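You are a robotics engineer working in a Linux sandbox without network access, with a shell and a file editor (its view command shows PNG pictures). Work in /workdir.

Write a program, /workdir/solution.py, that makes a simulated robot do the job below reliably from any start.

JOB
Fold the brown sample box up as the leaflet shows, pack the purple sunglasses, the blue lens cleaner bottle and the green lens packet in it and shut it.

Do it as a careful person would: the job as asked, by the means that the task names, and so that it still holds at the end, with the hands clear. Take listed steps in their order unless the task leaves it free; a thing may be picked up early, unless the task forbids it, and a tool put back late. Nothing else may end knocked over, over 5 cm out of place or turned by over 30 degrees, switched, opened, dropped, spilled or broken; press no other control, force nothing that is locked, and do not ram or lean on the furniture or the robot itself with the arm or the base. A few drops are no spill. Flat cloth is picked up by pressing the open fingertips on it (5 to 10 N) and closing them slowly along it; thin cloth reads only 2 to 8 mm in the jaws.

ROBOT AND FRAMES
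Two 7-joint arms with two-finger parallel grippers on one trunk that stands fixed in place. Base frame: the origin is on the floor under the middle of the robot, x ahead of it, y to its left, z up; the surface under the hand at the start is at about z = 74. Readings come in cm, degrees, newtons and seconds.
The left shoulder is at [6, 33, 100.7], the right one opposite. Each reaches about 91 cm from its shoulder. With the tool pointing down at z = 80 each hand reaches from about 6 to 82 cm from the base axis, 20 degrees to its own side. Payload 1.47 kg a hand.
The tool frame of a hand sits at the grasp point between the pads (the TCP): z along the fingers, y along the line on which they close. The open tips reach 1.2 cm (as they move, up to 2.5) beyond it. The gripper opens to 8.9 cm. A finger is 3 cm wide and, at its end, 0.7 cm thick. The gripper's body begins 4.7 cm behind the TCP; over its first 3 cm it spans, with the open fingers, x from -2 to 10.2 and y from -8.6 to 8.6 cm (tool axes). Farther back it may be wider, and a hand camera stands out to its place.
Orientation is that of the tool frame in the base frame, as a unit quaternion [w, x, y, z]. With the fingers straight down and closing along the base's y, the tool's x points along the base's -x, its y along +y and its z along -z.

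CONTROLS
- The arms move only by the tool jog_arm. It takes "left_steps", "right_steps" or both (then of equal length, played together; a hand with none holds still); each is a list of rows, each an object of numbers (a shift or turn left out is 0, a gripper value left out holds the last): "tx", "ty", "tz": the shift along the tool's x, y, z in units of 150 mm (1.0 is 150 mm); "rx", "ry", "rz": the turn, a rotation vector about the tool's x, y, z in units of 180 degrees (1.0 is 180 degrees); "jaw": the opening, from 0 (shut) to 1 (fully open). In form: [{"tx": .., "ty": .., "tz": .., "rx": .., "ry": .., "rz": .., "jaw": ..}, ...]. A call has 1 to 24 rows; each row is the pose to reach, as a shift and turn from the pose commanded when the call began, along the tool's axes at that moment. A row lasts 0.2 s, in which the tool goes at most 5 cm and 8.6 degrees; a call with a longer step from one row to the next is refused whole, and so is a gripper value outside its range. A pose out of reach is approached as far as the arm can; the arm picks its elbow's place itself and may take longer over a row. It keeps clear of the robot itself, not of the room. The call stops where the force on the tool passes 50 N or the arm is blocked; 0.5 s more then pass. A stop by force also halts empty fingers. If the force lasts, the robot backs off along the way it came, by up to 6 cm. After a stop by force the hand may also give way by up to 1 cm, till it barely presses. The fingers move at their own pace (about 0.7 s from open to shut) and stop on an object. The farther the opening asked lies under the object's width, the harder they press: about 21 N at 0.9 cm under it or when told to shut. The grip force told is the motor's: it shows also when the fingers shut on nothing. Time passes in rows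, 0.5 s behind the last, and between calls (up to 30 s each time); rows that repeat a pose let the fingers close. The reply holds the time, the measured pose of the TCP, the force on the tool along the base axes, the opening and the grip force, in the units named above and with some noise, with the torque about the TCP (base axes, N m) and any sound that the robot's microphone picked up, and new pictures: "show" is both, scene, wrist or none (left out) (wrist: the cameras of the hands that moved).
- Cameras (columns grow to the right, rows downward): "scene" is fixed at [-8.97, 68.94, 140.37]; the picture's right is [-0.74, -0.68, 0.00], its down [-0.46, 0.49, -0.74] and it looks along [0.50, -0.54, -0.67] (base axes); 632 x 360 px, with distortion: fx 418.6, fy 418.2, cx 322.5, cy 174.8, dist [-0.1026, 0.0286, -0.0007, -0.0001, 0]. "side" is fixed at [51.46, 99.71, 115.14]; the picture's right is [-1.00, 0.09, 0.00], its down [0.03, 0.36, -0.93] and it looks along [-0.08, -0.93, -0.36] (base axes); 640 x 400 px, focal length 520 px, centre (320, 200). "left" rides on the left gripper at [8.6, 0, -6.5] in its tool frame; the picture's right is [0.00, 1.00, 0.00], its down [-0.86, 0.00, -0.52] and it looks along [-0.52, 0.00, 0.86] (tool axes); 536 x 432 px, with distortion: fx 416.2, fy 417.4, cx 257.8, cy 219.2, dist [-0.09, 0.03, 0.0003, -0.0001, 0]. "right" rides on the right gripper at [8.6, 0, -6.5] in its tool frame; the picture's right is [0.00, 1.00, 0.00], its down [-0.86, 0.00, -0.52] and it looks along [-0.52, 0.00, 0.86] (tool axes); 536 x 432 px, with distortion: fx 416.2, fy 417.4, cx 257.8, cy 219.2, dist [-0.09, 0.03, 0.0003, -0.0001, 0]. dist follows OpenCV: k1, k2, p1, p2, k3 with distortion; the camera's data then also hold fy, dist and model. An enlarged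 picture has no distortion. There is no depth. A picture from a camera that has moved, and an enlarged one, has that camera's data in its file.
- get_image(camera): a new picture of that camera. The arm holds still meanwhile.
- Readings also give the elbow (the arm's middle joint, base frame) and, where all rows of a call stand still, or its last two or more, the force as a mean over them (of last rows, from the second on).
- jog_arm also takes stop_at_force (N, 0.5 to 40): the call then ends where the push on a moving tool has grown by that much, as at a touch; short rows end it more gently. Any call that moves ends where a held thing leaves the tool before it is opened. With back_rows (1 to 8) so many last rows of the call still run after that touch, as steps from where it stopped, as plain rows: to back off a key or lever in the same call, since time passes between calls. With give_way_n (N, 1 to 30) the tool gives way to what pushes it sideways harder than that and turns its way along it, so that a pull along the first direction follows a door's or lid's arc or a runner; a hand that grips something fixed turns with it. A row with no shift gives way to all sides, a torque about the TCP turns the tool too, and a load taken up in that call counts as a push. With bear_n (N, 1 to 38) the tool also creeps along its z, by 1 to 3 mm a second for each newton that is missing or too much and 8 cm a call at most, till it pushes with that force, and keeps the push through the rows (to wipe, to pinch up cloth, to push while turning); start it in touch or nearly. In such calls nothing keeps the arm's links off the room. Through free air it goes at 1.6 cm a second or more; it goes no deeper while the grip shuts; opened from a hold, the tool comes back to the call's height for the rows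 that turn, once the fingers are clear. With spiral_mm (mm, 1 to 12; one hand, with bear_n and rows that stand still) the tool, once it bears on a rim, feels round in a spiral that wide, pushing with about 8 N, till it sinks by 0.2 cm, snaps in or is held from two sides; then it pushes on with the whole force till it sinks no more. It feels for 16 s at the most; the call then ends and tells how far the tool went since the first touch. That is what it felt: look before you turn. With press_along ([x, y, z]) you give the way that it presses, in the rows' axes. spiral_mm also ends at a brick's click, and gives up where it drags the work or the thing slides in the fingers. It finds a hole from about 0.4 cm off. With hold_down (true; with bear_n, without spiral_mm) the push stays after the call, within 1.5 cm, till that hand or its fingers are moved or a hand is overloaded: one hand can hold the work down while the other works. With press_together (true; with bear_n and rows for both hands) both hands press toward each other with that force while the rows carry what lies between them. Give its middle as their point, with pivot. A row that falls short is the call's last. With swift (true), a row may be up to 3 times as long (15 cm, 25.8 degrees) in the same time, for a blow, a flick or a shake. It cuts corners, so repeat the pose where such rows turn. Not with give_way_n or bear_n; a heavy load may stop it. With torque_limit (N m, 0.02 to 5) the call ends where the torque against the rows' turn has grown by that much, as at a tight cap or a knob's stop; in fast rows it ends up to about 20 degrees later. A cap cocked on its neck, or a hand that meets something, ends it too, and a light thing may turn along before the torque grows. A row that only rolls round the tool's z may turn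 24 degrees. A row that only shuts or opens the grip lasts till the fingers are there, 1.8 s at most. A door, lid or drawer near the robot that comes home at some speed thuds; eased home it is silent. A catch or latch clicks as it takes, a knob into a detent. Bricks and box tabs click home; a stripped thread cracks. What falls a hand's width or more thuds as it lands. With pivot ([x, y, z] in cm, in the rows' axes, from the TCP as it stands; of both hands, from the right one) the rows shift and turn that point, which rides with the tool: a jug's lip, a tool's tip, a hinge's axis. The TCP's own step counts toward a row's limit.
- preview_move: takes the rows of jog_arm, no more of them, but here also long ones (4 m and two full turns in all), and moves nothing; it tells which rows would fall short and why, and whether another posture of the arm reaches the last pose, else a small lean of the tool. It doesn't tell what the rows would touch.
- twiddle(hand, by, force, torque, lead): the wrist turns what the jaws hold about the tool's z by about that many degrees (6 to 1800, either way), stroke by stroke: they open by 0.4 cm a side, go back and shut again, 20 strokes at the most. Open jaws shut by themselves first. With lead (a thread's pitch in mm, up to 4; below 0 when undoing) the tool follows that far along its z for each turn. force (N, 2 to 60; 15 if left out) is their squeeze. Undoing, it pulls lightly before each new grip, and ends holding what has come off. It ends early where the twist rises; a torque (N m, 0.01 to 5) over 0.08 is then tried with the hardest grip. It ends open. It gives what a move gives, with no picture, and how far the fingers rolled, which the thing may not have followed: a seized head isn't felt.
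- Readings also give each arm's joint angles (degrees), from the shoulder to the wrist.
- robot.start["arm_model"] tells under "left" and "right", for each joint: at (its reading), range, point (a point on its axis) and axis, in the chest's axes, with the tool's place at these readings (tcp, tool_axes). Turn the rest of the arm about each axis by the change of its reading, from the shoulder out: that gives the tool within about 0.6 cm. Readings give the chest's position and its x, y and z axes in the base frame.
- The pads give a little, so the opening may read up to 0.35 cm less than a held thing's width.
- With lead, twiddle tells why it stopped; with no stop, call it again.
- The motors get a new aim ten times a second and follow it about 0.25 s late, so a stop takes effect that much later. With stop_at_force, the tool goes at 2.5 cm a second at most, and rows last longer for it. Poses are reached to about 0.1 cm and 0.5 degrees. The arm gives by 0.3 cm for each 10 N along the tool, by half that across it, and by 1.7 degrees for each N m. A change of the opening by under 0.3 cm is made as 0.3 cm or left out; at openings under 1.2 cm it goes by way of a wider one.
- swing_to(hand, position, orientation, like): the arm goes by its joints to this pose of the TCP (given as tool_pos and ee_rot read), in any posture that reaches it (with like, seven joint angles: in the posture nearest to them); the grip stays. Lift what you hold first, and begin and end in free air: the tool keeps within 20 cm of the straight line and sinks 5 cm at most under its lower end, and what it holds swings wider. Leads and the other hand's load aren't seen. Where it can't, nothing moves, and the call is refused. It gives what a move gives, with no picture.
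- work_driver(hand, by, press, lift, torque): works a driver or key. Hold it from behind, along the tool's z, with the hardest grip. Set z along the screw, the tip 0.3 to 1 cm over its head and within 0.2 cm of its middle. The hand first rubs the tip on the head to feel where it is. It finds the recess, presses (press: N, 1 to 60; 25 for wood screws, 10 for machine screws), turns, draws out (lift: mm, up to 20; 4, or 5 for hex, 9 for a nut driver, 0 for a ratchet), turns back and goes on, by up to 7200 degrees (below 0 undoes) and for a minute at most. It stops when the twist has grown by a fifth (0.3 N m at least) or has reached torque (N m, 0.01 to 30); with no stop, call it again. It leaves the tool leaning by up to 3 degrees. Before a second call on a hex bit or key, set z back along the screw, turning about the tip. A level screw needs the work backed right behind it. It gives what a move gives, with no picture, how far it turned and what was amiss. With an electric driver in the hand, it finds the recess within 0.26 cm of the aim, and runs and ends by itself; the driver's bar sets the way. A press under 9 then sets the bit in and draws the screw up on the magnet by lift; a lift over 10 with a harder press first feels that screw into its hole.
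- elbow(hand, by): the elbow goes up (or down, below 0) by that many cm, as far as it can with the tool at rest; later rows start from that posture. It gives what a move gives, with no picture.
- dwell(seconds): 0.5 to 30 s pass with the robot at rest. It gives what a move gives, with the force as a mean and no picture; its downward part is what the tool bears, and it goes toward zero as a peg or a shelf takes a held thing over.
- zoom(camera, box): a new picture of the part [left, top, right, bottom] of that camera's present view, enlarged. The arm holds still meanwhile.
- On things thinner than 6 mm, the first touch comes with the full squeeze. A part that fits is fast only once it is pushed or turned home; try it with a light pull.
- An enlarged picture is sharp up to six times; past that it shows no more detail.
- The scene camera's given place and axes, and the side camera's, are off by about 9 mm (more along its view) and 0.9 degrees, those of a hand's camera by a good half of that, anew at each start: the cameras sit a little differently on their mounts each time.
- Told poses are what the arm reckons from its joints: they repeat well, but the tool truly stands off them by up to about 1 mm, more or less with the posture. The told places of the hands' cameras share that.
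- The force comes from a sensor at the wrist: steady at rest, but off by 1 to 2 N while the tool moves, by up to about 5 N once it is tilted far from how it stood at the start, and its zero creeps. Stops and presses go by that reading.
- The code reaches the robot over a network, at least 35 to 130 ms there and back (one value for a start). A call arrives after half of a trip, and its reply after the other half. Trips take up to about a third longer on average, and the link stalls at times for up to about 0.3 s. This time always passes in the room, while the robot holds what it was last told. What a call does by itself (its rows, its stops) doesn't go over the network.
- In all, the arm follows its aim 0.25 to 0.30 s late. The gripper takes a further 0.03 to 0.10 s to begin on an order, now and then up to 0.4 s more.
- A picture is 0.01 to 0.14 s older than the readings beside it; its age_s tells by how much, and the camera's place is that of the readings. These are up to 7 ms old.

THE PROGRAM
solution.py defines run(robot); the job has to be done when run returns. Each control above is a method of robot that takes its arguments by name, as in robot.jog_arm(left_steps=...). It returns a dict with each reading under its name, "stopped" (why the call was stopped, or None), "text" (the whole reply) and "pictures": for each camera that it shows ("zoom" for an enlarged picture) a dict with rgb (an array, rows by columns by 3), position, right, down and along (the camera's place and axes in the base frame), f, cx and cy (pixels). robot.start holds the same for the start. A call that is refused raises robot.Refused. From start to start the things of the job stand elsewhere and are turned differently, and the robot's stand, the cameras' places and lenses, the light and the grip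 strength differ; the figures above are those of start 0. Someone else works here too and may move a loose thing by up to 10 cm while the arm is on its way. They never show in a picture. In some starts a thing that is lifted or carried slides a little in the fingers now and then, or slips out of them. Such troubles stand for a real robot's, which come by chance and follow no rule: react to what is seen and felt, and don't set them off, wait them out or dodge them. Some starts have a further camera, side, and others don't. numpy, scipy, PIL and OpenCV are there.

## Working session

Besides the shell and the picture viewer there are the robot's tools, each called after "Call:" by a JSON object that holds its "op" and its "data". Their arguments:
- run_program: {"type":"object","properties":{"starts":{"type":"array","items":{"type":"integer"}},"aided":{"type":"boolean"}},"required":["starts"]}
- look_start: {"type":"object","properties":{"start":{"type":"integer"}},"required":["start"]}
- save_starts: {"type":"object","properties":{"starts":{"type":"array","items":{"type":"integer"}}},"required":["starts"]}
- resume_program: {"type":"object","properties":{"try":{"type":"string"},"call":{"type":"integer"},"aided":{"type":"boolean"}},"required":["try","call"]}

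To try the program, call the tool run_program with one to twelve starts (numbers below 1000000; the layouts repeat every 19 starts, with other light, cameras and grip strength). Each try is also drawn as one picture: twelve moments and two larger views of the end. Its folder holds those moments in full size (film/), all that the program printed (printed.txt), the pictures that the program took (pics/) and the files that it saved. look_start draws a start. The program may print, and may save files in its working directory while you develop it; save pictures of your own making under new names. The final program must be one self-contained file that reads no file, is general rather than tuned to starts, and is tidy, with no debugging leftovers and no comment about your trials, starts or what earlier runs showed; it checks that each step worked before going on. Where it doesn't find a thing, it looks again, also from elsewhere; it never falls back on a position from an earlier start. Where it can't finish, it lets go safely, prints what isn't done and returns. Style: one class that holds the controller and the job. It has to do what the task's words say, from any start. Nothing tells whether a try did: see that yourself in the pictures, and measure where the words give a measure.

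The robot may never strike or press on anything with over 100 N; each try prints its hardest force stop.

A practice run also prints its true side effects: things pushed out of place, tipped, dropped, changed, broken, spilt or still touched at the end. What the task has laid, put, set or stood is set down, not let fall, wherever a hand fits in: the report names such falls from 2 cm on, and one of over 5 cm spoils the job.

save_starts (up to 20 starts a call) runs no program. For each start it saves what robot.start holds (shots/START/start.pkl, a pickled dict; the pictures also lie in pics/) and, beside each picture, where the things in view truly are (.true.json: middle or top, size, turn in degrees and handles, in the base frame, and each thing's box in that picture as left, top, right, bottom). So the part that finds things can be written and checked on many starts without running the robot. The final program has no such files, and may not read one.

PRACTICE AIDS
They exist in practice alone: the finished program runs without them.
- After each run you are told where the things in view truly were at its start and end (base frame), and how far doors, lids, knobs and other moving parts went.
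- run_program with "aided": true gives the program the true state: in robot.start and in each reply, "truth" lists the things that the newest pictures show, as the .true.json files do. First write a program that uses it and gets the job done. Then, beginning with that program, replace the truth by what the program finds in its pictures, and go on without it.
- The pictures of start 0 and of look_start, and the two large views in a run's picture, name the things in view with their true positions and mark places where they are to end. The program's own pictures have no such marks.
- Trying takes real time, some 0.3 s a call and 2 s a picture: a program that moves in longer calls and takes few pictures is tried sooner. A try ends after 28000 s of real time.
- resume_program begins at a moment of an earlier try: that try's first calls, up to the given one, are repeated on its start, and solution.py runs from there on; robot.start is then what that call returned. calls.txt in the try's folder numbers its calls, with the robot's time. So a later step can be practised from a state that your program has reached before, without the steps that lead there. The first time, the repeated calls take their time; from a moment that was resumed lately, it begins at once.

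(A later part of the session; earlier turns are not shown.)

```bash
cd /workdir; ls; ls runs dev tools; cat dev/lib.py
```

```text
__pycache__
dev
pics
runs
shots
solution.py
start0
tmp
tools
dev:
e1.py
e2.py
e3.py
e4.py
e5.py
lib.py

runs:
002_start0
003_start0
004_start0
005_start0
006_start7
007_start7
008_start7
009_start7
010_start7
011_start7
012_start0
013_start7

tools:
kin.py
mk.sh
mont.py
rect.py
show.py
import numpy as np, cv2, pickle, json
from scipy.spatial.transform import Rotation as Rot, Slerp
np.set_printoptions(precision=2,suppress=True,linewidth=160)
def quat(R):
    q=Rot.from_matrix(R).as_quat(); return [q[3],q[0],q[1],q[2]]
def unquat(q):
    return Rot.from_quat([q[1],q[2],q[3],q[0]]).as_matrix()
def frame(z,x):
    z=np.array(z,float); z/=np.linalg.norm(z); x=np.array(x,float); x-=z*(x@z); x/=np.linalg.norm(x)
    return np.stack([x,np.cross(z,x),z],1)
def rot(axis,deg):
    a=np.array(axis,float); return Rot.from_rotvec(a/np.linalg.norm(a)*np.radians(deg)).as_matrix()
def V(*a): return np.array(a,float)
class Dev:
    def __init__(s,robot):
        s.r=robot; s.last=robot.start; s.out={}; s.cmd={}; s.T={}; s.n=0; s.pics=[]
        s.take(robot.start)
        for h in ('left','right'): s.sync(h)
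    def take(s,r):
        s.last={**s.last,**r}
        s.out.setdefault('log',[]).append({k:v for k,v in r.items() if k not in ('pictures','arm_model')})
        for t in r.get('truth') or []: s.T[t['name'].replace('brown sample box ','')]=dict(t,clock=r.get('clock'))
        return r
    def meas(s,h): return np.array(s.last[h+'_tool_pos'],float),unquat(s.last[h+'_ee_rot'])
    def sync(s,h): s.cmd[h]=s.meas(h)
    def force(s,h): return np.array(s.last[h+'_contact_force'])
    def swing(s,h,p,R,like=None):
        kw={} if like is None else {'like':like}
        s.take(s.r.swing_to(hand=h,position=[float(v) for v in p],orientation=[float(v) for v in quat(R)],**kw)); s.cmd[h]=(np.array(p,float),R)
    def move(s,step=4.0,turn=7.5,**kw):
        """left/right: list of (p,R,jaw) waypoints; played together"""
        W={h:kw.pop(h) for h in ('left','right') if h in kw}
        W={h:(w if isinstance(w,list) else [w]) for h,w in W.items()}
        n=max(len(w) for w in W.values())
        rows={h:[] for h in W}; cur=dict(s.cmd)
        for i in range(n):
            k=1; tg={}
            for h,w in W.items():
                wp=w[min(i,len(w)-1)]; p=cur[h][0] if wp[0] is None else np.array(wp[0],float); R=cur[h][1] if wp[1] is None else wp[1]
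                tg[h]=(p,R,wp[2] if len(wp)>2 else None)
                k=max(k,int(np.ceil(np.linalg.norm(p-cur[h][0])/step-1e-6)),int(np.ceil(np.degrees(Rot.from_matrix(cur[h][1].T@R).magnitude())/turn-1e-6)))
            for h,(p,R,j) in tg.items():
                rv=Rot.from_matrix(cur[h][1].T@R).as_rotvec()
                for a in np.arange(1,k+1)/k:
                    rows[h].append((cur[h][0]+(p-cur[h][0])*a,cur[h][1]@Rot.from_rotvec(rv*a).as_matrix(),j))
                cur[h]=(p,R)
        N=len(next(iter(rows.values())))
        for i in range(0,N,24):
            a={}
            for h in rows:
                p0,R0=s.cmd[h]; L=[]
                for p,R,j in rows[h][i:i+24]:
                    t=R0.T@(p-p0)/15; rv=Rot.from_matrix(R0.T@R).as_rotvec()/np.pi
                    d=dict(zip(('tx','ty','tz','rx','ry','rz'),map(float,list(t)+list(rv))))
                    if j is not None: d['jaw']=float(j)
                    L.append(d)
                a[h+'_steps']=L
            r=s.take(s.r.jog_arm(**a,**kw))
            if s.extra() and not r['stopped']: print('   !!',s.extra()[:300])
            if r['stopped'] and 'stop_at_force' not in kw: print('   !!STOP',s.extra()[:300])
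            if r['stopped'] or 'bear_n' in kw or 'short' in r['text']:
                for h in rows: s.sync(h)
                if r['stopped']: return r
            else:
                for h in rows: s.cmd[h]=rows[h][min(i+23,N-1)][:2]
        return r
    def extra(s):
        keys=('clock','left_','right_','chest')
        return ' | '.join(l for l in s.last['text'].split('\n') if not l.startswith(keys) and 'joints allow' not in l).replace('the force on the tool changed by as much as was asked; the commanded pose now lies on the row\'s line, as far along as the tool got','touch')
    def log(s,tag,hs=('left','right')):
        o=f'{tag} t={s.last["clock"]}'
        for h in hs:
            p,R=s.meas(h)
            o+=f' {h[0].upper()} p={p} e={p-s.cmd[h][0]} a={np.degrees(Rot.from_matrix(R.T@s.cmd[h][1]).magnitude()):.1f} F={s.force(h)} w={s.last[h+"_width"]}'
        print(o,s.extra())
    def shot(s,name,cam,box=None):
        r=s.take(s.r.get_image(camera=cam) if box is None else s.r.zoom(camera=cam,box=[int(v) for v in box]))
        p=next(iter(r['pictures'].values())); s.out[name]=p; s.pics.append(name)
        return p
    def save(s):
        pickle.dump(s.out,open('out.pkl','wb'))
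    def box(s):
        t=s.T['brown sample box']; s.B=rot([0,0,1],t['yaw']); s.o=V(t['centre'][0],t['centre'][1],74.0)
    def W(s,*p): return s.o+s.B@V(*p)
    def pose(s,pt,R,off=(0,0,2.55),j=None):
        """box-frame point pt for the tool point off, R in the box frame"""
        R=s.B@R; return (s.W(*pt)-R@V(*off),R,j)
    def ang(s,*names):
        o=''
        for n in names:
            t=s.T.get(n); o+=f' {n}={t["now"] if t else None}'+('' if t is None or t['clock']==s.last['clock'] else '(old)')
        b=s.T['brown sample box']
        return o+f' box={b["centre"]},{b["yaw"]},{b["tilt"]}'
    def tip(s,h,off=(0,0,2.55)):
        p,R=s.meas(h); return s.B.T@(p+R@V(*off)-s.o)
    def Fb(s,h): return s.B.T@s.force(h)

EXT=([0,0.81,1.79,3.61,5.29,7.08,8.88],[2.48,2.54,2.56,2.48,2.27,1.89,1.22])
def ext(w): return float(np.interp(w,*EXT))
```

```bash
cd /workdir; cat dev/e5.py; cat tools/kin.py; cat tools/show.py tools/mk.sh tools/rect.py
```

```text
def run(robot):
    d=Dev(robot); d.box()
    D=frame([0,0,-1],[0,-1,0])
    RL=rot([0,1,0],-12)@D
    d.move(left=d.pose((-6.5,0,8),RL,j=0),right=d.pose((15,0,8),D,j=0))
    d.move(left=d.pose((-6.5,0,1),RL,j=0))
    d.move(left=[d.pose((-6.5,0,0.5),RL)]*6,bear_n=25,hold_down=True)
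    def G(X,z,w,tilt): return d.pose((X,0,z),rot([0,1,0],tilt)@D,(0,-w/2,ext(w)),w/8.88)
    d.box()
    d.move(right=[G(14.2,3,7.08,4)]*3)
    d.move(right=G(14.2,0.6,7.08,4)); f0=d.Fb('right')
    d.move(right=G(14.2,-1,7.08,4),step=0.2,stop_at_force=2); off=(0,-3.54,ext(7.08)); z=d.tip('right',off)[2]; print('table',d.tip('right',off))
    def pr(tag): print(tag,(d.Fb('right')-f0)[::2].round(1),'T',(d.B.T@d.last['right_wrist_torque'])[1].round(2),d.T['right side']['now'],d.T['brown sample box']['centre'],d.T['brown sample box']['yaw'],d.T['brown sample box']['tilt'],d.last['right_width'])
    X=12.85
    d.move(right=G(X,z,7.08,4),step=0.3); pr('push')
    for aa in ((4,8,12,16,22,30),(40,50),(60,),(70,)):
        d.move(right=[G(X-4.0*(1-np.cos(np.radians(a)))+0.3*np.sin(np.radians(a)),z+3.6*np.sin(np.radians(a)),7.08,4) for a in aa]); pr(aa[-1])
    d.move(right=[G(10.2,2.8,7.08,4),G(10.0,1.5,7.08,4)],step=0.4); pr('down')
    d.move(right=G(10.5,1.3,3,0)); pr('narrow')
    d.move(left=d.pose((-8,0,6),RL)); d.move(left=d.pose((-22,0,14),RL))
    d.box()
    def P(a,w): 
        t=np.radians(a); return d.pose((9.12+1.1*np.cos(t),0,0.15+1.1*np.sin(t)),rot([0,1,0],90-a)@D,(0,0,2.5),w/8.88)
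    d.move(right=P(90,4)); pr('open')
    for a in (90,100,110,115,120,125,130):
        d.box()
        d.move(right=[P(90,0)]*3); pr('pinch')
        d.move(right=[P(b,0) for b in np.linspace(90,a,8)]); pr(f'  bend {a}')
        d.move(right=[P(b,0) for b in np.linspace(a,max(a-25,85),6)]); pr(f'  back')
        d.move(right=[P(max(a-25,85),4)]*3+[P(90,4)]); pr(f'  free')
    d.shot('b','scene',[250,130,430,260])
    d.take(robot.dwell(seconds=10)); pr('10s')
    d.take(robot.dwell(seconds=30)); pr('40s')
    d.save()
import numpy as np, pickle
from scipy.spatial.transform import Rotation as Rot
CHEST=np.array([0,0,100.7])
def axrot(a,t):
    K=np.array([[0,-a[2],a[1]],[a[2],0,-a[0]],[-a[1],a[0],0]]); return np.eye(3)+np.sin(t)*K+(1-np.cos(t))*K@K
class Arm:
    def __init__(s,m):
        s.at=np.array(m['at']); s.rng=np.array(m['range']); s.pt=np.array(m['point'])+CHEST; s.ax=np.array(m['axis']); s.ax/=np.linalg.norm(s.ax,axis=1)[:,None]
        s.tcp=np.array(m['tcp'])+CHEST; s.R=Rot.from_matrix(np.array(m['tool_axes']).T).as_matrix()
    def fk(s,q):
        R=np.eye(3); t=np.zeros(3); P=[];A=[]
        for i in range(7):
            P.append(R@s.pt[i]+t); A.append(R@s.ax[i])
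            Ri=axrot(s.ax[i],np.radians(q[i]-s.at[i])); t=t+R@(s.pt[i]-Ri@s.pt[i]); R=R@Ri
        return R@s.tcp+t,R@s.R,np.array(P),np.array(A)
    def jac(s,q):
        p,R,P,A=s.fk(q); return np.vstack([np.cross(A,p-P).T,A.T*20])*np.pi/180,p,R
    def ik(s,p,R,q,n=60):
        q=np.array(q,float)
        for _ in range(n):
            J,p0,R0=s.jac(q); e=np.r_[p-p0,20*Rot.from_matrix(R@R0.T).as_rotvec()]
            if np.abs(e).max()<0.01: break
            dq=J.T@np.linalg.solve(J@J.T+1e-3*np.eye(6),e); dq*=min(1,15/np.abs(dq).max()); q=np.clip(q+dq,s.rng[:,0],s.rng[:,1])
        return q,np.abs(e).max()
def capsules(arm,q,side,width=8.9):
    p,R,P,A=arm.fk(q)
    sg=-1 if side=='left' else -1
    a2=A[1]*(1 if side=='left' else 1); a4=A[3]*sg; up=(P[2]-P[1]); fo=A[4]*np.sign(A[4]@(P[4]-P[3]))
    fa=P[4]-fo*20
    T=lambda *v:p+R@np.array(v,float)
    k=5.2+3.4*width/8.9
    C=[('base',P[0]-[0,0,26],P[0],5.5),('sh',P[1],P[1]+7*a2,5),('up1',P[1]+7*a2,P[1]+7*a2+up*0.35,5),('up2',P[1]+up*0.45+3*a2,P[2]-up*0.1,5.5),
       ('elb',P[3]-3*a4,P[3]+7*a4,4.8),('fo1',P[3]+7*a4,fa+4*a4-fo*5,4.5),('fo2',fa-fo*3,P[4],4.5),('w',P[5]-6*A[5],P[5]+4*A[5],4.3),('w2',P[5],T(0,0,-21),4.5),('w3',T(0,0,-24),T(0,0,-14),4.2),
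       ('body',T(0,-2.6,-7),T(0,2.6,-7),2.8),('body2',T(0,-2,-11),T(0,2,-11),3.5),('kn',T(0,-k+1.3,-4.5),T(0,k-1.3,-4.5),1.4),('bb',T(-4.3,0,-8.5),T(-4.3,0,-11),1.8),('cam',T(8.8,0,-6.8),T(8.8,0,-6.8),2.0),('stalk',T(3,0,-11),T(8,0,-7.5),0.8)]
    for sg in (1,-1):
        C.append(('f',T(0,sg*(width/2+0.5),-2),T(0,sg*(width/2+0.5),1.3),1.3))
    return C
import sys,pickle,cv2,glob,re
sys.path.insert(0,'/workdir/tools')
from mont import mont
run=sorted(glob.glob('/workdir/runs/*'))[-1] if sys.argv[1]=='-' else sorted(glob.glob(f'/workdir/runs/{sys.argv[1]}*'))[-1]
o=pickle.load(open(run+'/out.pkl','rb'))
pat=sys.argv[4] if len(sys.argv)>4 else '.'
ks=[k for k in o if isinstance(o[k],dict) and 'rgb' in o[k] and re.search(pat,k)]
print(run,ks)
cv2.imwrite('/workdir/tmp/v.png',mont([o[k]['rgb'][:,:,::-1] for k in ks],int(sys.argv[2]),float(sys.argv[3]),ks))
#!/bin/bash
cd /workdir; cat "$@" > solution.py; python3 -m py_compile solution.py
import numpy as np,cv2
def project(p,P):
    d=P-p['position']; z=d@p['along']; x=(d@p['right'])/z; y=(d@p['down'])/z
    if p.get('dist') is not None:
        k1,k2,p1,p2,k3=p['dist']; r=x*x+y*y; g=1+r*(k1+r*(k2+r*k3))
        bad=r>1.5
        x,y=x*g+2*p1*x*y+p2*(r+2*x*x),y*g+p1*(r+2*y*y)+2*p2*x*y
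        x=np.where(bad,-9,x)
    x=np.where(z>0,x,-9)
    return np.stack([p['f']*x+p['cx'],p.get('fy',p['f'])*y+p['cy']],-1)
```

View /workdir/start0/pics/000_scene.png

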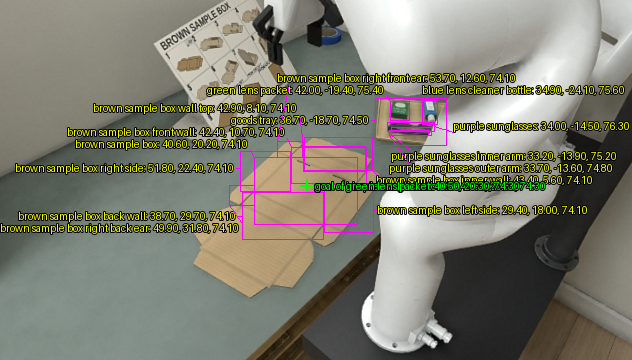

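View /workdir/start0/pics/000_side.png

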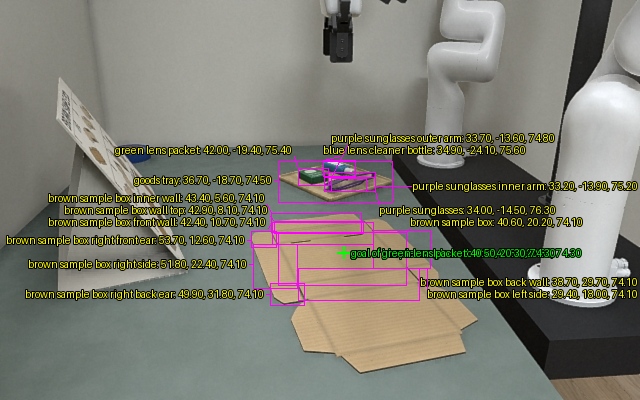

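```bash
cd /workdir; python3 - <<'E'
import pickle,numpy as np
np.set_printoptions(precision=2,suppress=True,linewidth=160)
s=pickle.load(open('shots/7/start.pkl','rb'))
for h in ('left','right'):
    m=s['arm_model'][h]
    print(h)
    for k in m: print(k,np.array(m[k]))
o=pickle.load(open('runs/013_start7/out.pkl','rb'))
for l in o['log'][:14]:
    print(l.get('clock'),l.get('left_joint angles'),l.get('left_elbow'),l.get('right_joint angles'),l.get('right_elbow'))
E
ls runs/013_start7; nproc; python3 -c "import mujoco" 
```

```text
left
at [  38.85  -18.44  -15.35  123.25   -4.99   74.66 -154.38]
range [[-175.  175.]
 [-116.  118.]
 [-175.  175.]
 [  -3.  181.]
 [-175.  175.]
 [ -95.  178.]
 [-175.  175.]]
point [[ 6.   33.    0.  ]
 [ 6.   33.    0.  ]
 [-1.22 38.81 27.8 ]
 [ 3.39 36.88 29.4 ]
 [35.32 22.35 27.77]
 [35.32 22.35 27.77]
 [42.17 19.07 18.06]]
axis [[ 0.    0.   -1.  ]
 [ 0.63  0.78  0.  ]
 [ 0.25 -0.2  -0.95]
 [ 0.41  0.91 -0.08]
 [-0.87  0.42  0.27]
 [ 0.43  0.9   0.  ]
 [ 0.   -0.    1.  ]]
slides [False False False False False False False]
tcp [42.16 19.07  3.08]
tool_axes [[-1. -0.  0.]
 [-0.  1.  0.]
 [-0.  0. -1.]]
right
at [  96.67  -34.11  -64.36  120.55  -31.19   77.74 -135.95]
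range [[-175.  175.]
 [-116.  118.]
 [-175.  175.]
 [  -3.  181.]
 [-175.  175.]
 [ -95.  178.]
 [-175.  175.]]
point [[  6.   -33.     0.  ]
 [  6.   -33.     0.  ]
 [  7.91 -49.32  24.26]
 [ 12.39 -46.9   25.53]
 [ 40.24 -25.52  24.76]
 [ 40.24 -25.52  24.76]
 [ 45.71 -20.24  15.06]]
axis [[ 0.    0.    1.  ]
 [-0.99 -0.12  0.  ]
 [ 0.07 -0.56  0.83]
 [-0.52  0.69  0.51]
 [ 0.7   0.68 -0.21]
 [-0.7   0.72 -0.  ]
 [ 0.   -0.   -1.  ]]
slides [False False False False False False False]
tcp [ 45.72 -20.24   0.08]
tool_axes [[-1. -0. -0.]
 [-0.  1. -0.]
 [ 0. -0. -1.]]
0.0 [38.9, -18.4, -15.3, 123.2, -5.0, 74.7, -154.4] [3.39, 36.9, 130.11] [96.7, -34.1, -64.4, 120.6, -31.2, 77.7, -135.9] [12.41, -46.9, 126.18]
2.2 [57.3, -11.6, -46.6, 149.3, 5.7, 36.9, -175.6] [7.91, 37.1, 130.1] [161.8, -27.4, -114.0, 122.0, -32.7, 50.9, -111.0] [22.11, -33.3, 125.69]
3.3 [117.8, -13.7, -108.9, 151.3, -2.4, 23.0, -171.8] [14.41, 38.3, 128.81] [161.8, -27.5, -114.0, 122.0, -32.8, 51.0, -111.0] [22.11, -33.3, 125.69]
5.1 [123.3, -15.6, -114.8, 150.9, -6.5, 21.5, -168.8] [15.52, 38.8, 128.31] [161.9, -27.5, -114.1, 121.9, -32.8, 51.0, -111.0] [22.18, -33.31, 125.71]
6.5 [123.3, -15.6, -114.9, 150.9, -6.5, 21.5, -168.8] [15.52, 38.8, 128.31] [169.7, -41.4, -119.3, 117.7, -47.2, 46.8, -100.4] [27.81, -32.28, 121.0]
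7.4 [123.1, -15.6, -114.8, 150.9, -6.5, 21.4, -168.8] [15.52, 38.8, 128.31] [170.0, -46.1, -120.0, 117.1, -53.2, 46.6, -97.2] [29.38, -32.51, 119.09]
9.0 [123.2, -15.7, -114.8, 150.9, -6.5, 21.4, -168.8] [15.52, 38.8, 128.31] [170.5, -46.6, -120.8, 117.2, -54.1, 46.1, -96.6] [29.61, -32.4, 118.89]
10.6 [123.4, -15.7, -115.1, 150.8, -6.7, 21.4, -168.6] [15.52, 38.8, 128.31] [170.8, -50.2, -118.8, 114.5, -57.1, 49.8, -94.5] [30.6, -32.3, 117.5]
12.4 [123.4, -15.7, -115.1, 150.8, -6.8, 21.4, -168.6] [15.52, 38.8, 128.31] [169.9, -49.3, -116.8, 114.2, -55.6, 51.3, -95.2] [30.19, -32.49, 118.0]
13.4 [123.4, -15.7, -115.1, 150.8, -6.8, 21.3, -168.6] [15.52, 38.8, 128.31] [170.8, -49.0, -115.6, 112.4, -54.2, 53.5, -95.5] [30.1, -32.1, 118.19]
14.7 [123.4, -15.7, -115.2, 150.8, -6.8, 21.3, -168.6] [15.52, 38.8, 128.31] [171.9, -49.1, -115.4, 110.9, -53.6, 54.9, -95.5] [30.1, -31.61, 118.2]
15.5 [123.4, -15.7, -115.2, 150.8, -6.9, 21.3, -168.6] [15.52, 38.8, 128.31] [173.0, -49.3, -115.2, 109.4, -53.1, 55.8, -95.5] [30.11, -31.2, 118.09]
17.7 [123.2, -15.5, -115.0, 150.7, -7.0, 21.5, -168.5] [15.42, 38.69, 128.31] [175.5, -50.4, -116.6, 107.4, -53.4, 58.6, -95.0] [30.4, -30.2, 117.6]
19.2 [123.2, -15.5, -115.0, 150.7, -7.0, 21.3, -168.4] [15.51, 38.7, 128.31] [173.3, -49.9, -116.9, 110.9, -55.3, 56.1, -94.4] [30.28, -31.09, 117.82]
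calls.txt
film
film.png
out.pkl
pics
printed.txt
solution.py
2
```

```bash
cd /workdir; cat > dev/lib.py <<'E'
import numpy as np, cv2, pickle, json
from scipy.spatial.transform import Rotation as Rot, Slerp
np.set_printoptions(precision=2,suppress=True,linewidth=160)
def quat(R):
    q=Rot.from_matrix(R).as_quat(); return [q[3],q[0],q[1],q[2]]
def unquat(q):
    return Rot.from_quat([q[1],q[2],q[3],q[0]]).as_matrix()
def frame(z,x):
    z=np.array(z,float); z/=np.linalg.norm(z); x=np.array(x,float); x-=z*(x@z); x/=np.linalg.norm(x)
    return np.stack([x,np.cross(z,x),z],1)
def rot(axis,deg):
    a=np.array(axis,float); return Rot.from_rotvec(a/np.linalg.norm(a)*np.radians(deg)).as_matrix()
def V(*a): return np.array(a,float)
def sin(a): return np.sin(np.radians(a))
def cos(a): return np.cos(np.radians(a))
CHEST=np.array([0,0,100.7])
def axrot(a,t):
    K=np.array([[0,-a[2],a[1]],[a[2],0,-a[0]],[-a[1],a[0],0]]); return np.eye(3)+np.sin(t)*K+(1-np.cos(t))*K@K
class Arm:
    def __init__(s,m):
        s.at=np.array(m['at']); s.rng=np.array(m['range']); s.pt=np.array(m['point'])+CHEST; s.ax=np.array(m['axis']); s.ax/=np.linalg.norm(s.ax,axis=1)[:,None]
        s.tcp=np.array(m['tcp'])+CHEST; s.R=Rot.from_matrix(np.array(m['tool_axes']).T).as_matrix()
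    def fk(s,q):
        R=np.eye(3); t=np.zeros(3); P=[];A=[]
        for i in range(7):
            P.append(R@s.pt[i]+t); A.append(R@s.ax[i])
            Ri=axrot(s.ax[i],np.radians(q[i]-s.at[i])); t=t+R@(s.pt[i]-Ri@s.pt[i]); R=R@Ri
        return R@s.tcp+t,R@s.R,np.array(P),np.array(A)
    def jac(s,q):
        p,R,P,A=s.fk(q); return np.vstack([np.cross(A,p-P).T,A.T*20])*np.pi/180,p,R
    def ik(s,p,R,q,n=60,lock=None):
        q=np.array(q,float)
        for _ in range(n):
            J,p0,R0=s.jac(q); e=np.r_[p-p0,20*Rot.from_matrix(R@R0.T).as_rotvec()]
            if np.abs(e).max()<0.01: break
            if lock is not None: J[:,lock]=0
            dq=J.T@np.linalg.solve(J@J.T+1e-3*np.eye(6),e); dq*=min(1,15/np.abs(dq).max()); q=np.clip(q+dq,s.rng[:,0],s.rng[:,1])
        return q,np.abs(e).max()
    def planar(s,p,R):
        d=p-R[:,2]*25-s.pt[0]; az=np.degrees(np.arctan2(d[1],d[0]))*s.ax[0][2]
        best=None
        for q7 in (-120,0,120):
            q,e=s.ik(p,R,[az,10,0,120,0,50,q7],lock=2)
            c=e*100+abs(q[4])+0.1*abs(q[6])
            if best is None or c<best[0]: best=(c,q,e)
        return best[1:]
def capsules(arm,q,width=8.9):
    p,R,P,A=arm.fk(q)
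    a2=A[1]; a4=-A[3]; up=(P[2]-P[1]); fo=A[4]*np.sign(A[4]@(P[4]-P[3]))
    fa=P[4]-fo*20
    T=lambda *v:p+R@np.array(v,float)
    k=5.2+3.4*width/8.9
    C=[('up2',P[1]+up*0.45+3*a2,P[2]-up*0.1,5.5),
       ('elb',P[3]-3*a4,P[3]+7*a4,4.8),('fo1',P[3]+7*a4,fa+4*a4-fo*5,4.5),('fo2',fa-fo*3,P[4],4.5),('w',P[5]-6*A[5],P[5]+4*A[5],4.3),('w2',P[5],T(0,0,-21),4.5),('w3',T(0,0,-24),T(0,0,-14),4.2),
       ('body',T(0,-2.6,-7),T(0,2.6,-7),2.8),('body2',T(0,-2,-11),T(0,2,-11),3.5),('kn',T(0,-k+1.3,-4.5),T(0,k-1.3,-4.5),1.4),('bb',T(-4.3,0,-8.5),T(-4.3,0,-11),1.8),('cam',T(8.8,0,-6.8),T(8.8,0,-6.8),2.0),('stalk',T(3,0,-11),T(8,0,-7.5),0.8)]
    for sg in (1,-1):
        C.append(('f',T(0,sg*(width/2+0.5),-2),T(0,sg*(width/2+0.5),1.3),1.3))
    return C
def spheres(C):
    t=np.linspace(0,1,7)[:,None]
    return np.concatenate([a+(b-a)*t for _,a,b,r in C]),np.repeat([c[3] for c in C],7),np.repeat([c[0] for c in C],7)
def gap(C1,C2):
    a,ra,na=spheres(C1); b,rb,nb=spheres(C2)
    D=np.linalg.norm(a[:,None]-b[None],axis=2)-ra[:,None]-rb[None]; i,j=np.unravel_index(D.argmin(),D.shape)
    return round(float(D[i,j]),1),str(na[i]),str(nb[j])
EXT=([0,0.81,1.79,3.61,5.29,7.08,8.88],[2.48,2.54,2.56,2.48,2.27,1.89,1.22])
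def ext(w): return float(np.interp(w,*EXT))
class Dev:
    def __init__(s,robot):
        s.r=robot; s.last=robot.start; s.out={}; s.cmd={}; s.T={}; s.n=0; s.pics=[]
        am=robot.start.get('arm_model') or pickle.load(open('/workdir/shots/7/start.pkl','rb'))['arm_model']
        s.arm={h:Arm(am[h]) for h in ('left','right')}
        s.take(robot.start)
        for h in ('left','right'): s.sync(h)
    def take(s,r):
        s.last={**s.last,**r}
        s.out.setdefault('log',[]).append({k:v for k,v in r.items() if k not in ('pictures','arm_model')})
        for t in r.get('truth') or []: s.T[t['name'].replace('brown sample box ','')]=dict(t,clock=r.get('clock'))
        g=s.gap()
        if g[0]<1.5: print('   !!GAP',g)
        return r
    def q(s,h): return np.array(s.last[h+'_joint angles'])
    def gap(s): return gap(*[capsules(s.arm[h],s.q(h),s.last[h+'_width']) for h in ('left','right')])
    def meas(s,h): return np.array(s.last[h+'_tool_pos'],float),unquat(s.last[h+'_ee_rot'])
    def sync(s,h): s.cmd[h]=s.meas(h)
    def force(s,h): return np.array(s.last[h+'_contact_force'])
    def swing(s,h,p,R,j=None,like=None):
        if like is None:
            like,e=s.arm[h].planar(p,R)
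            if e>0.1: print('   !!ik',h,like,e)
        s.take(s.r.swing_to(hand=h,position=[float(v) for v in p],orientation=[float(v) for v in quat(R)],like=[float(v) for v in like])); s.cmd[h]=(np.array(p,float),R)
        if s.last.get('stopped'): print('   !!STOP',s.extra()[:200]); s.sync(h)
        if j is not None: s.move(**{h:[(None,None,j)]})
    def move(s,step=4.0,turn=7.5,**kw):
        """left/right: list of (p,R,jaw) waypoints; played together"""
        W={h:kw.pop(h) for h in ('left','right') if h in kw}
        W={h:(w if isinstance(w,list) else [w]) for h,w in W.items()}
        n=max(len(w) for w in W.values())
        rows={h:[] for h in W}; cur=dict(s.cmd)
        for i in range(n):
            k=1; tg={}
            for h,w in W.items():
                wp=w[min(i,len(w)-1)]; p=cur[h][0] if wp[0] is None else np.array(wp[0],float); R=cur[h][1] if wp[1] is None else wp[1]
                tg[h]=(p,R,wp[2] if len(wp)>2 else None)
                k=max(k,int(np.ceil(np.linalg.norm(p-cur[h][0])/step-1e-6)),int(np.ceil(np.degrees(Rot.from_matrix(cur[h][1].T@R).magnitude())/turn-1e-6)))
            for h,(p,R,j) in tg.items():
                rv=Rot.from_matrix(cur[h][1].T@R).as_rotvec()
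                for a in np.arange(1,k+1)/k:
                    rows[h].append((cur[h][0]+(p-cur[h][0])*a,cur[h][1]@Rot.from_rotvec(rv*a).as_matrix(),j))
                cur[h]=(p,R)
        N=len(next(iter(rows.values())))
        for i in range(0,N,24):
            a={}
            for h in rows:
                p0,R0=s.cmd[h]; L=[]
                for p,R,j in rows[h][i:i+24]:
                    t=R0.T@(p-p0)/15; rv=Rot.from_matrix(R0.T@R).as_rotvec()/np.pi
                    d=dict(zip(('tx','ty','tz','rx','ry','rz'),map(float,list(t)+list(rv))))
                    if j is not None: d['jaw']=float(min(1,max(0,j)))
                    L.append(d)
                a[h+'_steps']=L
            r=s.take(s.r.jog_arm(**a,**kw))
            if s.extra() and not r['stopped'] and 'bear_n' not in kw: print('   !!',s.extra()[:200])
            if r['stopped'] and 'stop_at_force' not in kw: print('   !!STOP',s.extra()[:200])
            if r['stopped'] or 'bear_n' in kw or 'short' in r['text']:
                for h in rows: s.sync(h)
                if r['stopped']: return r
            else:
                for h in rows: s.cmd[h]=rows[h][min(i+23,N-1)][:2]
        return r
    def extra(s):
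        keys=('clock','left_','right_','chest')
        return ' | '.join(l for l in s.last['text'].split('\n') if l and not l.startswith(keys) and 'joints allow' not in l and 'stops so far' not in l).replace('the force on the tool changed by as much as was asked; the commanded pose now lies on the row\'s line, as far along as the tool got','touch')
    def shot(s,name,cam,box=None):
        r=s.take(s.r.get_image(camera=cam) if box is None else s.r.zoom(camera=cam,box=[int(v) for v in box]))
        p=next(iter(r['pictures'].values())); s.out[name]=p; s.pics.append(name)
        return p
    def look(s,name,cam='side',size=170,at=(0,0,2)):
        c=s.r.start['pictures'].get(cam) or s.r.start['pictures']['scene']
        if cam not in s.r.start['pictures']: cam='scene'
        v=s.W(*at)-c['position']; z=v@c['along']; u=c['cx']+c['f']*(v@c['right'])/z; w=c['cy']+c['f']*(v@c['down'])/z
        H,Wd=c['rgb'].shape[:2]; a=size/2; b=size*0.36
        u=min(max(u,a),Wd-a); w=min(max(w,b),H-b)
        return s.shot(name,cam,[u-a,w-b,u+a,w+b])
    def save(s):
        pickle.dump(s.out,open('out.pkl','wb'))
    def box(s):
        t=s.T['brown sample box']; s.B=rot([0,0,1],t['yaw']); s.o=V(t['centre'][0],t['centre'][1],74.0)
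    def W(s,*p): return s.o+s.B@V(*p)
    def pose(s,pt,R,off=(0,0,2.55),j=None):
        """box-frame point pt for the tool point off, R in the box frame"""
        R=s.B@R; return (s.W(*pt)-R@V(*off),R,j)
    def ang(s,*names):
        o=''
        for n in names:
            t=s.T.get(n); o+=f' {t["now"] if t else None}'
        b=s.T['brown sample box']; c=s.B.T@(V(*b['centre'])-s.o)
        return o+f' box={c[0]:.1f},{c[1]:.1f},{c[2]:.1f} y{b["yaw"]} t{b["tilt"]}'
    def tip(s,h,off=(0,0,2.55)):
        p,R=s.meas(h); return s.B.T@(p+R@V(*off)-s.o)
    def Fb(s,h): return s.B.T@s.force(h)
E
python3 - <<'E'
import sys; sys.path.insert(0,'/workdir/dev')
from lib import *
st=pickle.load(open('/workdir/shots/7/start.pkl','rb'))
A={h:Arm(st['arm_model'][h]) for h in ('left','right')}
o=pickle.load(open('/workdir/runs/013_start7/out.pkl','rb'))
for l in o['log'][:16]:
    if 'left_width' in l: print(l['clock'],gap(*[capsules(A[h],l[h+'_joint angles'],l[h+'_width']) for h in A]),l['left_contact_force'],l['right_contact_force'])
for h,p,x in (('left',(41,22,77),(0,1,0)),('left',(41,29,77),(1,0,0)),('right',(41,2,77),(1,0,0)),('right',(41,9,77),(0,-1,0)),('right',(41,2,100),(0,-1,0))):
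    print(h,A[h].planar(V(*p),frame((0,0,-1),x)))
print(list(st['pictures']))
E
```

```text
0.0 (22.3, 'kn', 'kn') [0.0, 0.0, 0.0] [0.0, 0.0, 0.0]
2.2 (12.5, 'kn', 'kn') [0.4, 0.0, 0.1] [0.1, 0.2, 0.3]
3.3 (13.3, 'body', 'kn') [0.3, -0.4, -0.1] [0.1, 0.4, 0.1]
5.1 (13.4, 'body', 'kn') [-8.5, 4.8, 25.2] [-0.2, 0.2, 0.4]
6.5 (5.9, 'kn', 'kn') [-7.9, 4.3, 24.5] [0.1, 0.1, 0.3]
7.4 (5.7, 'kn', 'kn') [-6.4, 3.5, 23.6] [0.2, 0.3, 0.0]
9.0 (5.7, 'kn', 'kn') [-6.4, 3.6, 23.6] [0.2, 0.4, 0.3]
10.6 (4.8, 'kn', 'kn') [-6.8, 4.7, 26.6] [-2.1, -9.9, 3.2]
12.4 (4.5, 'kn', 'kn') [-6.0, 5.7, 23.3] [-1.4, -9.6, -0.7]
13.4 (3.8, 'kn', 'kn') [-5.2, 4.6, 24.7] [-1.9, -11.8, 5.0]
14.7 (3.3, 'body', 'kn') [-4.9, 4.9, 24.5] [-2.2, -11.8, 8.5]
15.5 (2.6, 'body', 'kn') [-4.8, 5.0, 24.5] [-2.3, -10.2, 11.9]
17.7 (2.5, 'kn', 'kn') [-0.8, 0.3, 3.6] [-0.6, -0.3, -1.2]
19.2 (5.2, 'kn', 'kn') [-0.8, 0.2, 4.4] [-0.4, 0.9, 1.4]
20.2 (8.0, 'kn', 'body2') [0.3, 0.1, 0.4] [0.6, 0.3, 1.4]
22.0 (22.7, 'kn', 'body2') [0.4, -0.2, 0.0] [0.1, 0.0, 1.3]
left (array([ 17.45,   4.68,   0.  , 150.39,  -0.  ,  24.93, 107.46]), np.float64(0.0007582175591975378))
left (array([  6.53,   2.48,   0.  , 153.32,   0.01,  24.21,   6.52]), np.float64(0.0009807629124196637))
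right (array([ 45.  ,  22.89,   0.  , 122.91,   0.01,  34.2 ,  44.98]), np.float64(0.003461857028721357))
right (array([ 50.2 ,  30.48,   0.  , 110.24,  -0.  ,  39.27, 140.19]), np.float64(0.0009088203468688456))
right (array([ 45.  ,   3.69,   0.  , 107.11,  -0.01,  69.19, 135.  ]), np.float64(0.001427088493570359))
['scene', 'right', 'left', 'side']
```

```bash
cd /workdir; cat > dev/e6.py <<'E'
def run(robot):
    d=Dev(robot); d.box()
    RL=rot([0,1,0],-10)@frame([0,0,-1],[-1,0,0])
    D=frame([0,0,-1],[0,1,0])
    def H(z,w=6): return d.pose((-6.5,0,z),RL,(-1.5,0,ext(w)),w/8.88)
    def G(X,z,w,tilt): return d.pose((X,0,z),rot([0,1,0],tilt)@D,(0,w/2,ext(w)),w/8.88)
    d.swing('left',*H(12)); d.swing('right',*G(18,12,7.08,4))
    d.move(left=H(0.7),right=G(14.2,3,7.08,4))
    d.move(left=[H(0.4)]*6,bear_n=20,hold_down=True); print('hold',d.Fb('left'),d.ang())
    d.box()
    d.move(right=G(14.2,0.5,7.08,4)); f0=d.Fb('right')
    d.move(right=G(14.2,-1,7.08,4),step=0.2,stop_at_force=2); off=(0,3.54,ext(7.08)); z=d.tip('right',off)[2]; print('table',d.tip('right',off))
    def pr(tag): print(tag,(d.Fb('right')-f0)[::2].round(1),d.Fb('left').round(0),d.ang('right side'))
    d.move(right=G(12.9,z,7.08,4),step=0.3); pr('push')
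    def arc(a,r=4.25):
        pen=np.interp(a,[0,15,45,90],[0.75,0.7,0.3,0.2])
        return G(9.12+4.53*cos(a)+0.15*sin(a)-pen,z+r*sin(a),7.08,4)
    for aa in ((4,8,12,16,22,30),(40,50),(60,70),(80,90)):
        d.move(right=[arc(a) for a in aa]); pr(aa[-1])
    def T(a,r=3.5): return G(9.12+r*cos(a)+0.15*sin(a),0.15+r*sin(a)-0.15*cos(a),5,4)
    d.move(right=[G(9.2,3.5,7.08,4),G(9.2,3.5,5,4)],step=0.4); pr('down')
    d.look('a')
    for a in (90,105,120,135,150,165):
        d.move(right=[T(b) for b in np.linspace(90,a,6)]); pr(f'  bend {a}')
        d.move(right=[T(b) for b in np.linspace(a,90,6)]+[G(12,2.5,5,4),G(14,1.0,6.5,4)],step=1); pr(f'  free')
        s=d.T['right side']['now']
        if a==90: d.take(robot.dwell(seconds=20)); pr('20s')
        if s<60: d.move(right=[G(9.12+4.53*cos(b)-0.3,max(0.3,4.53*sin(b)-1),7.08,4) for b in np.linspace(s-5,90,8)])
        else: d.move(right=T(90),step=1)
    d.move(right=G(14,1.0,6.5,4),step=1)
    d.look('b')
    d.take(robot.dwell(seconds=30)); pr('30s')
    print(d.q('left'),d.q('right'))
    d.save()
E
tools/mk.sh dev/lib.py dev/e6.py
```

```text
(no output)
```

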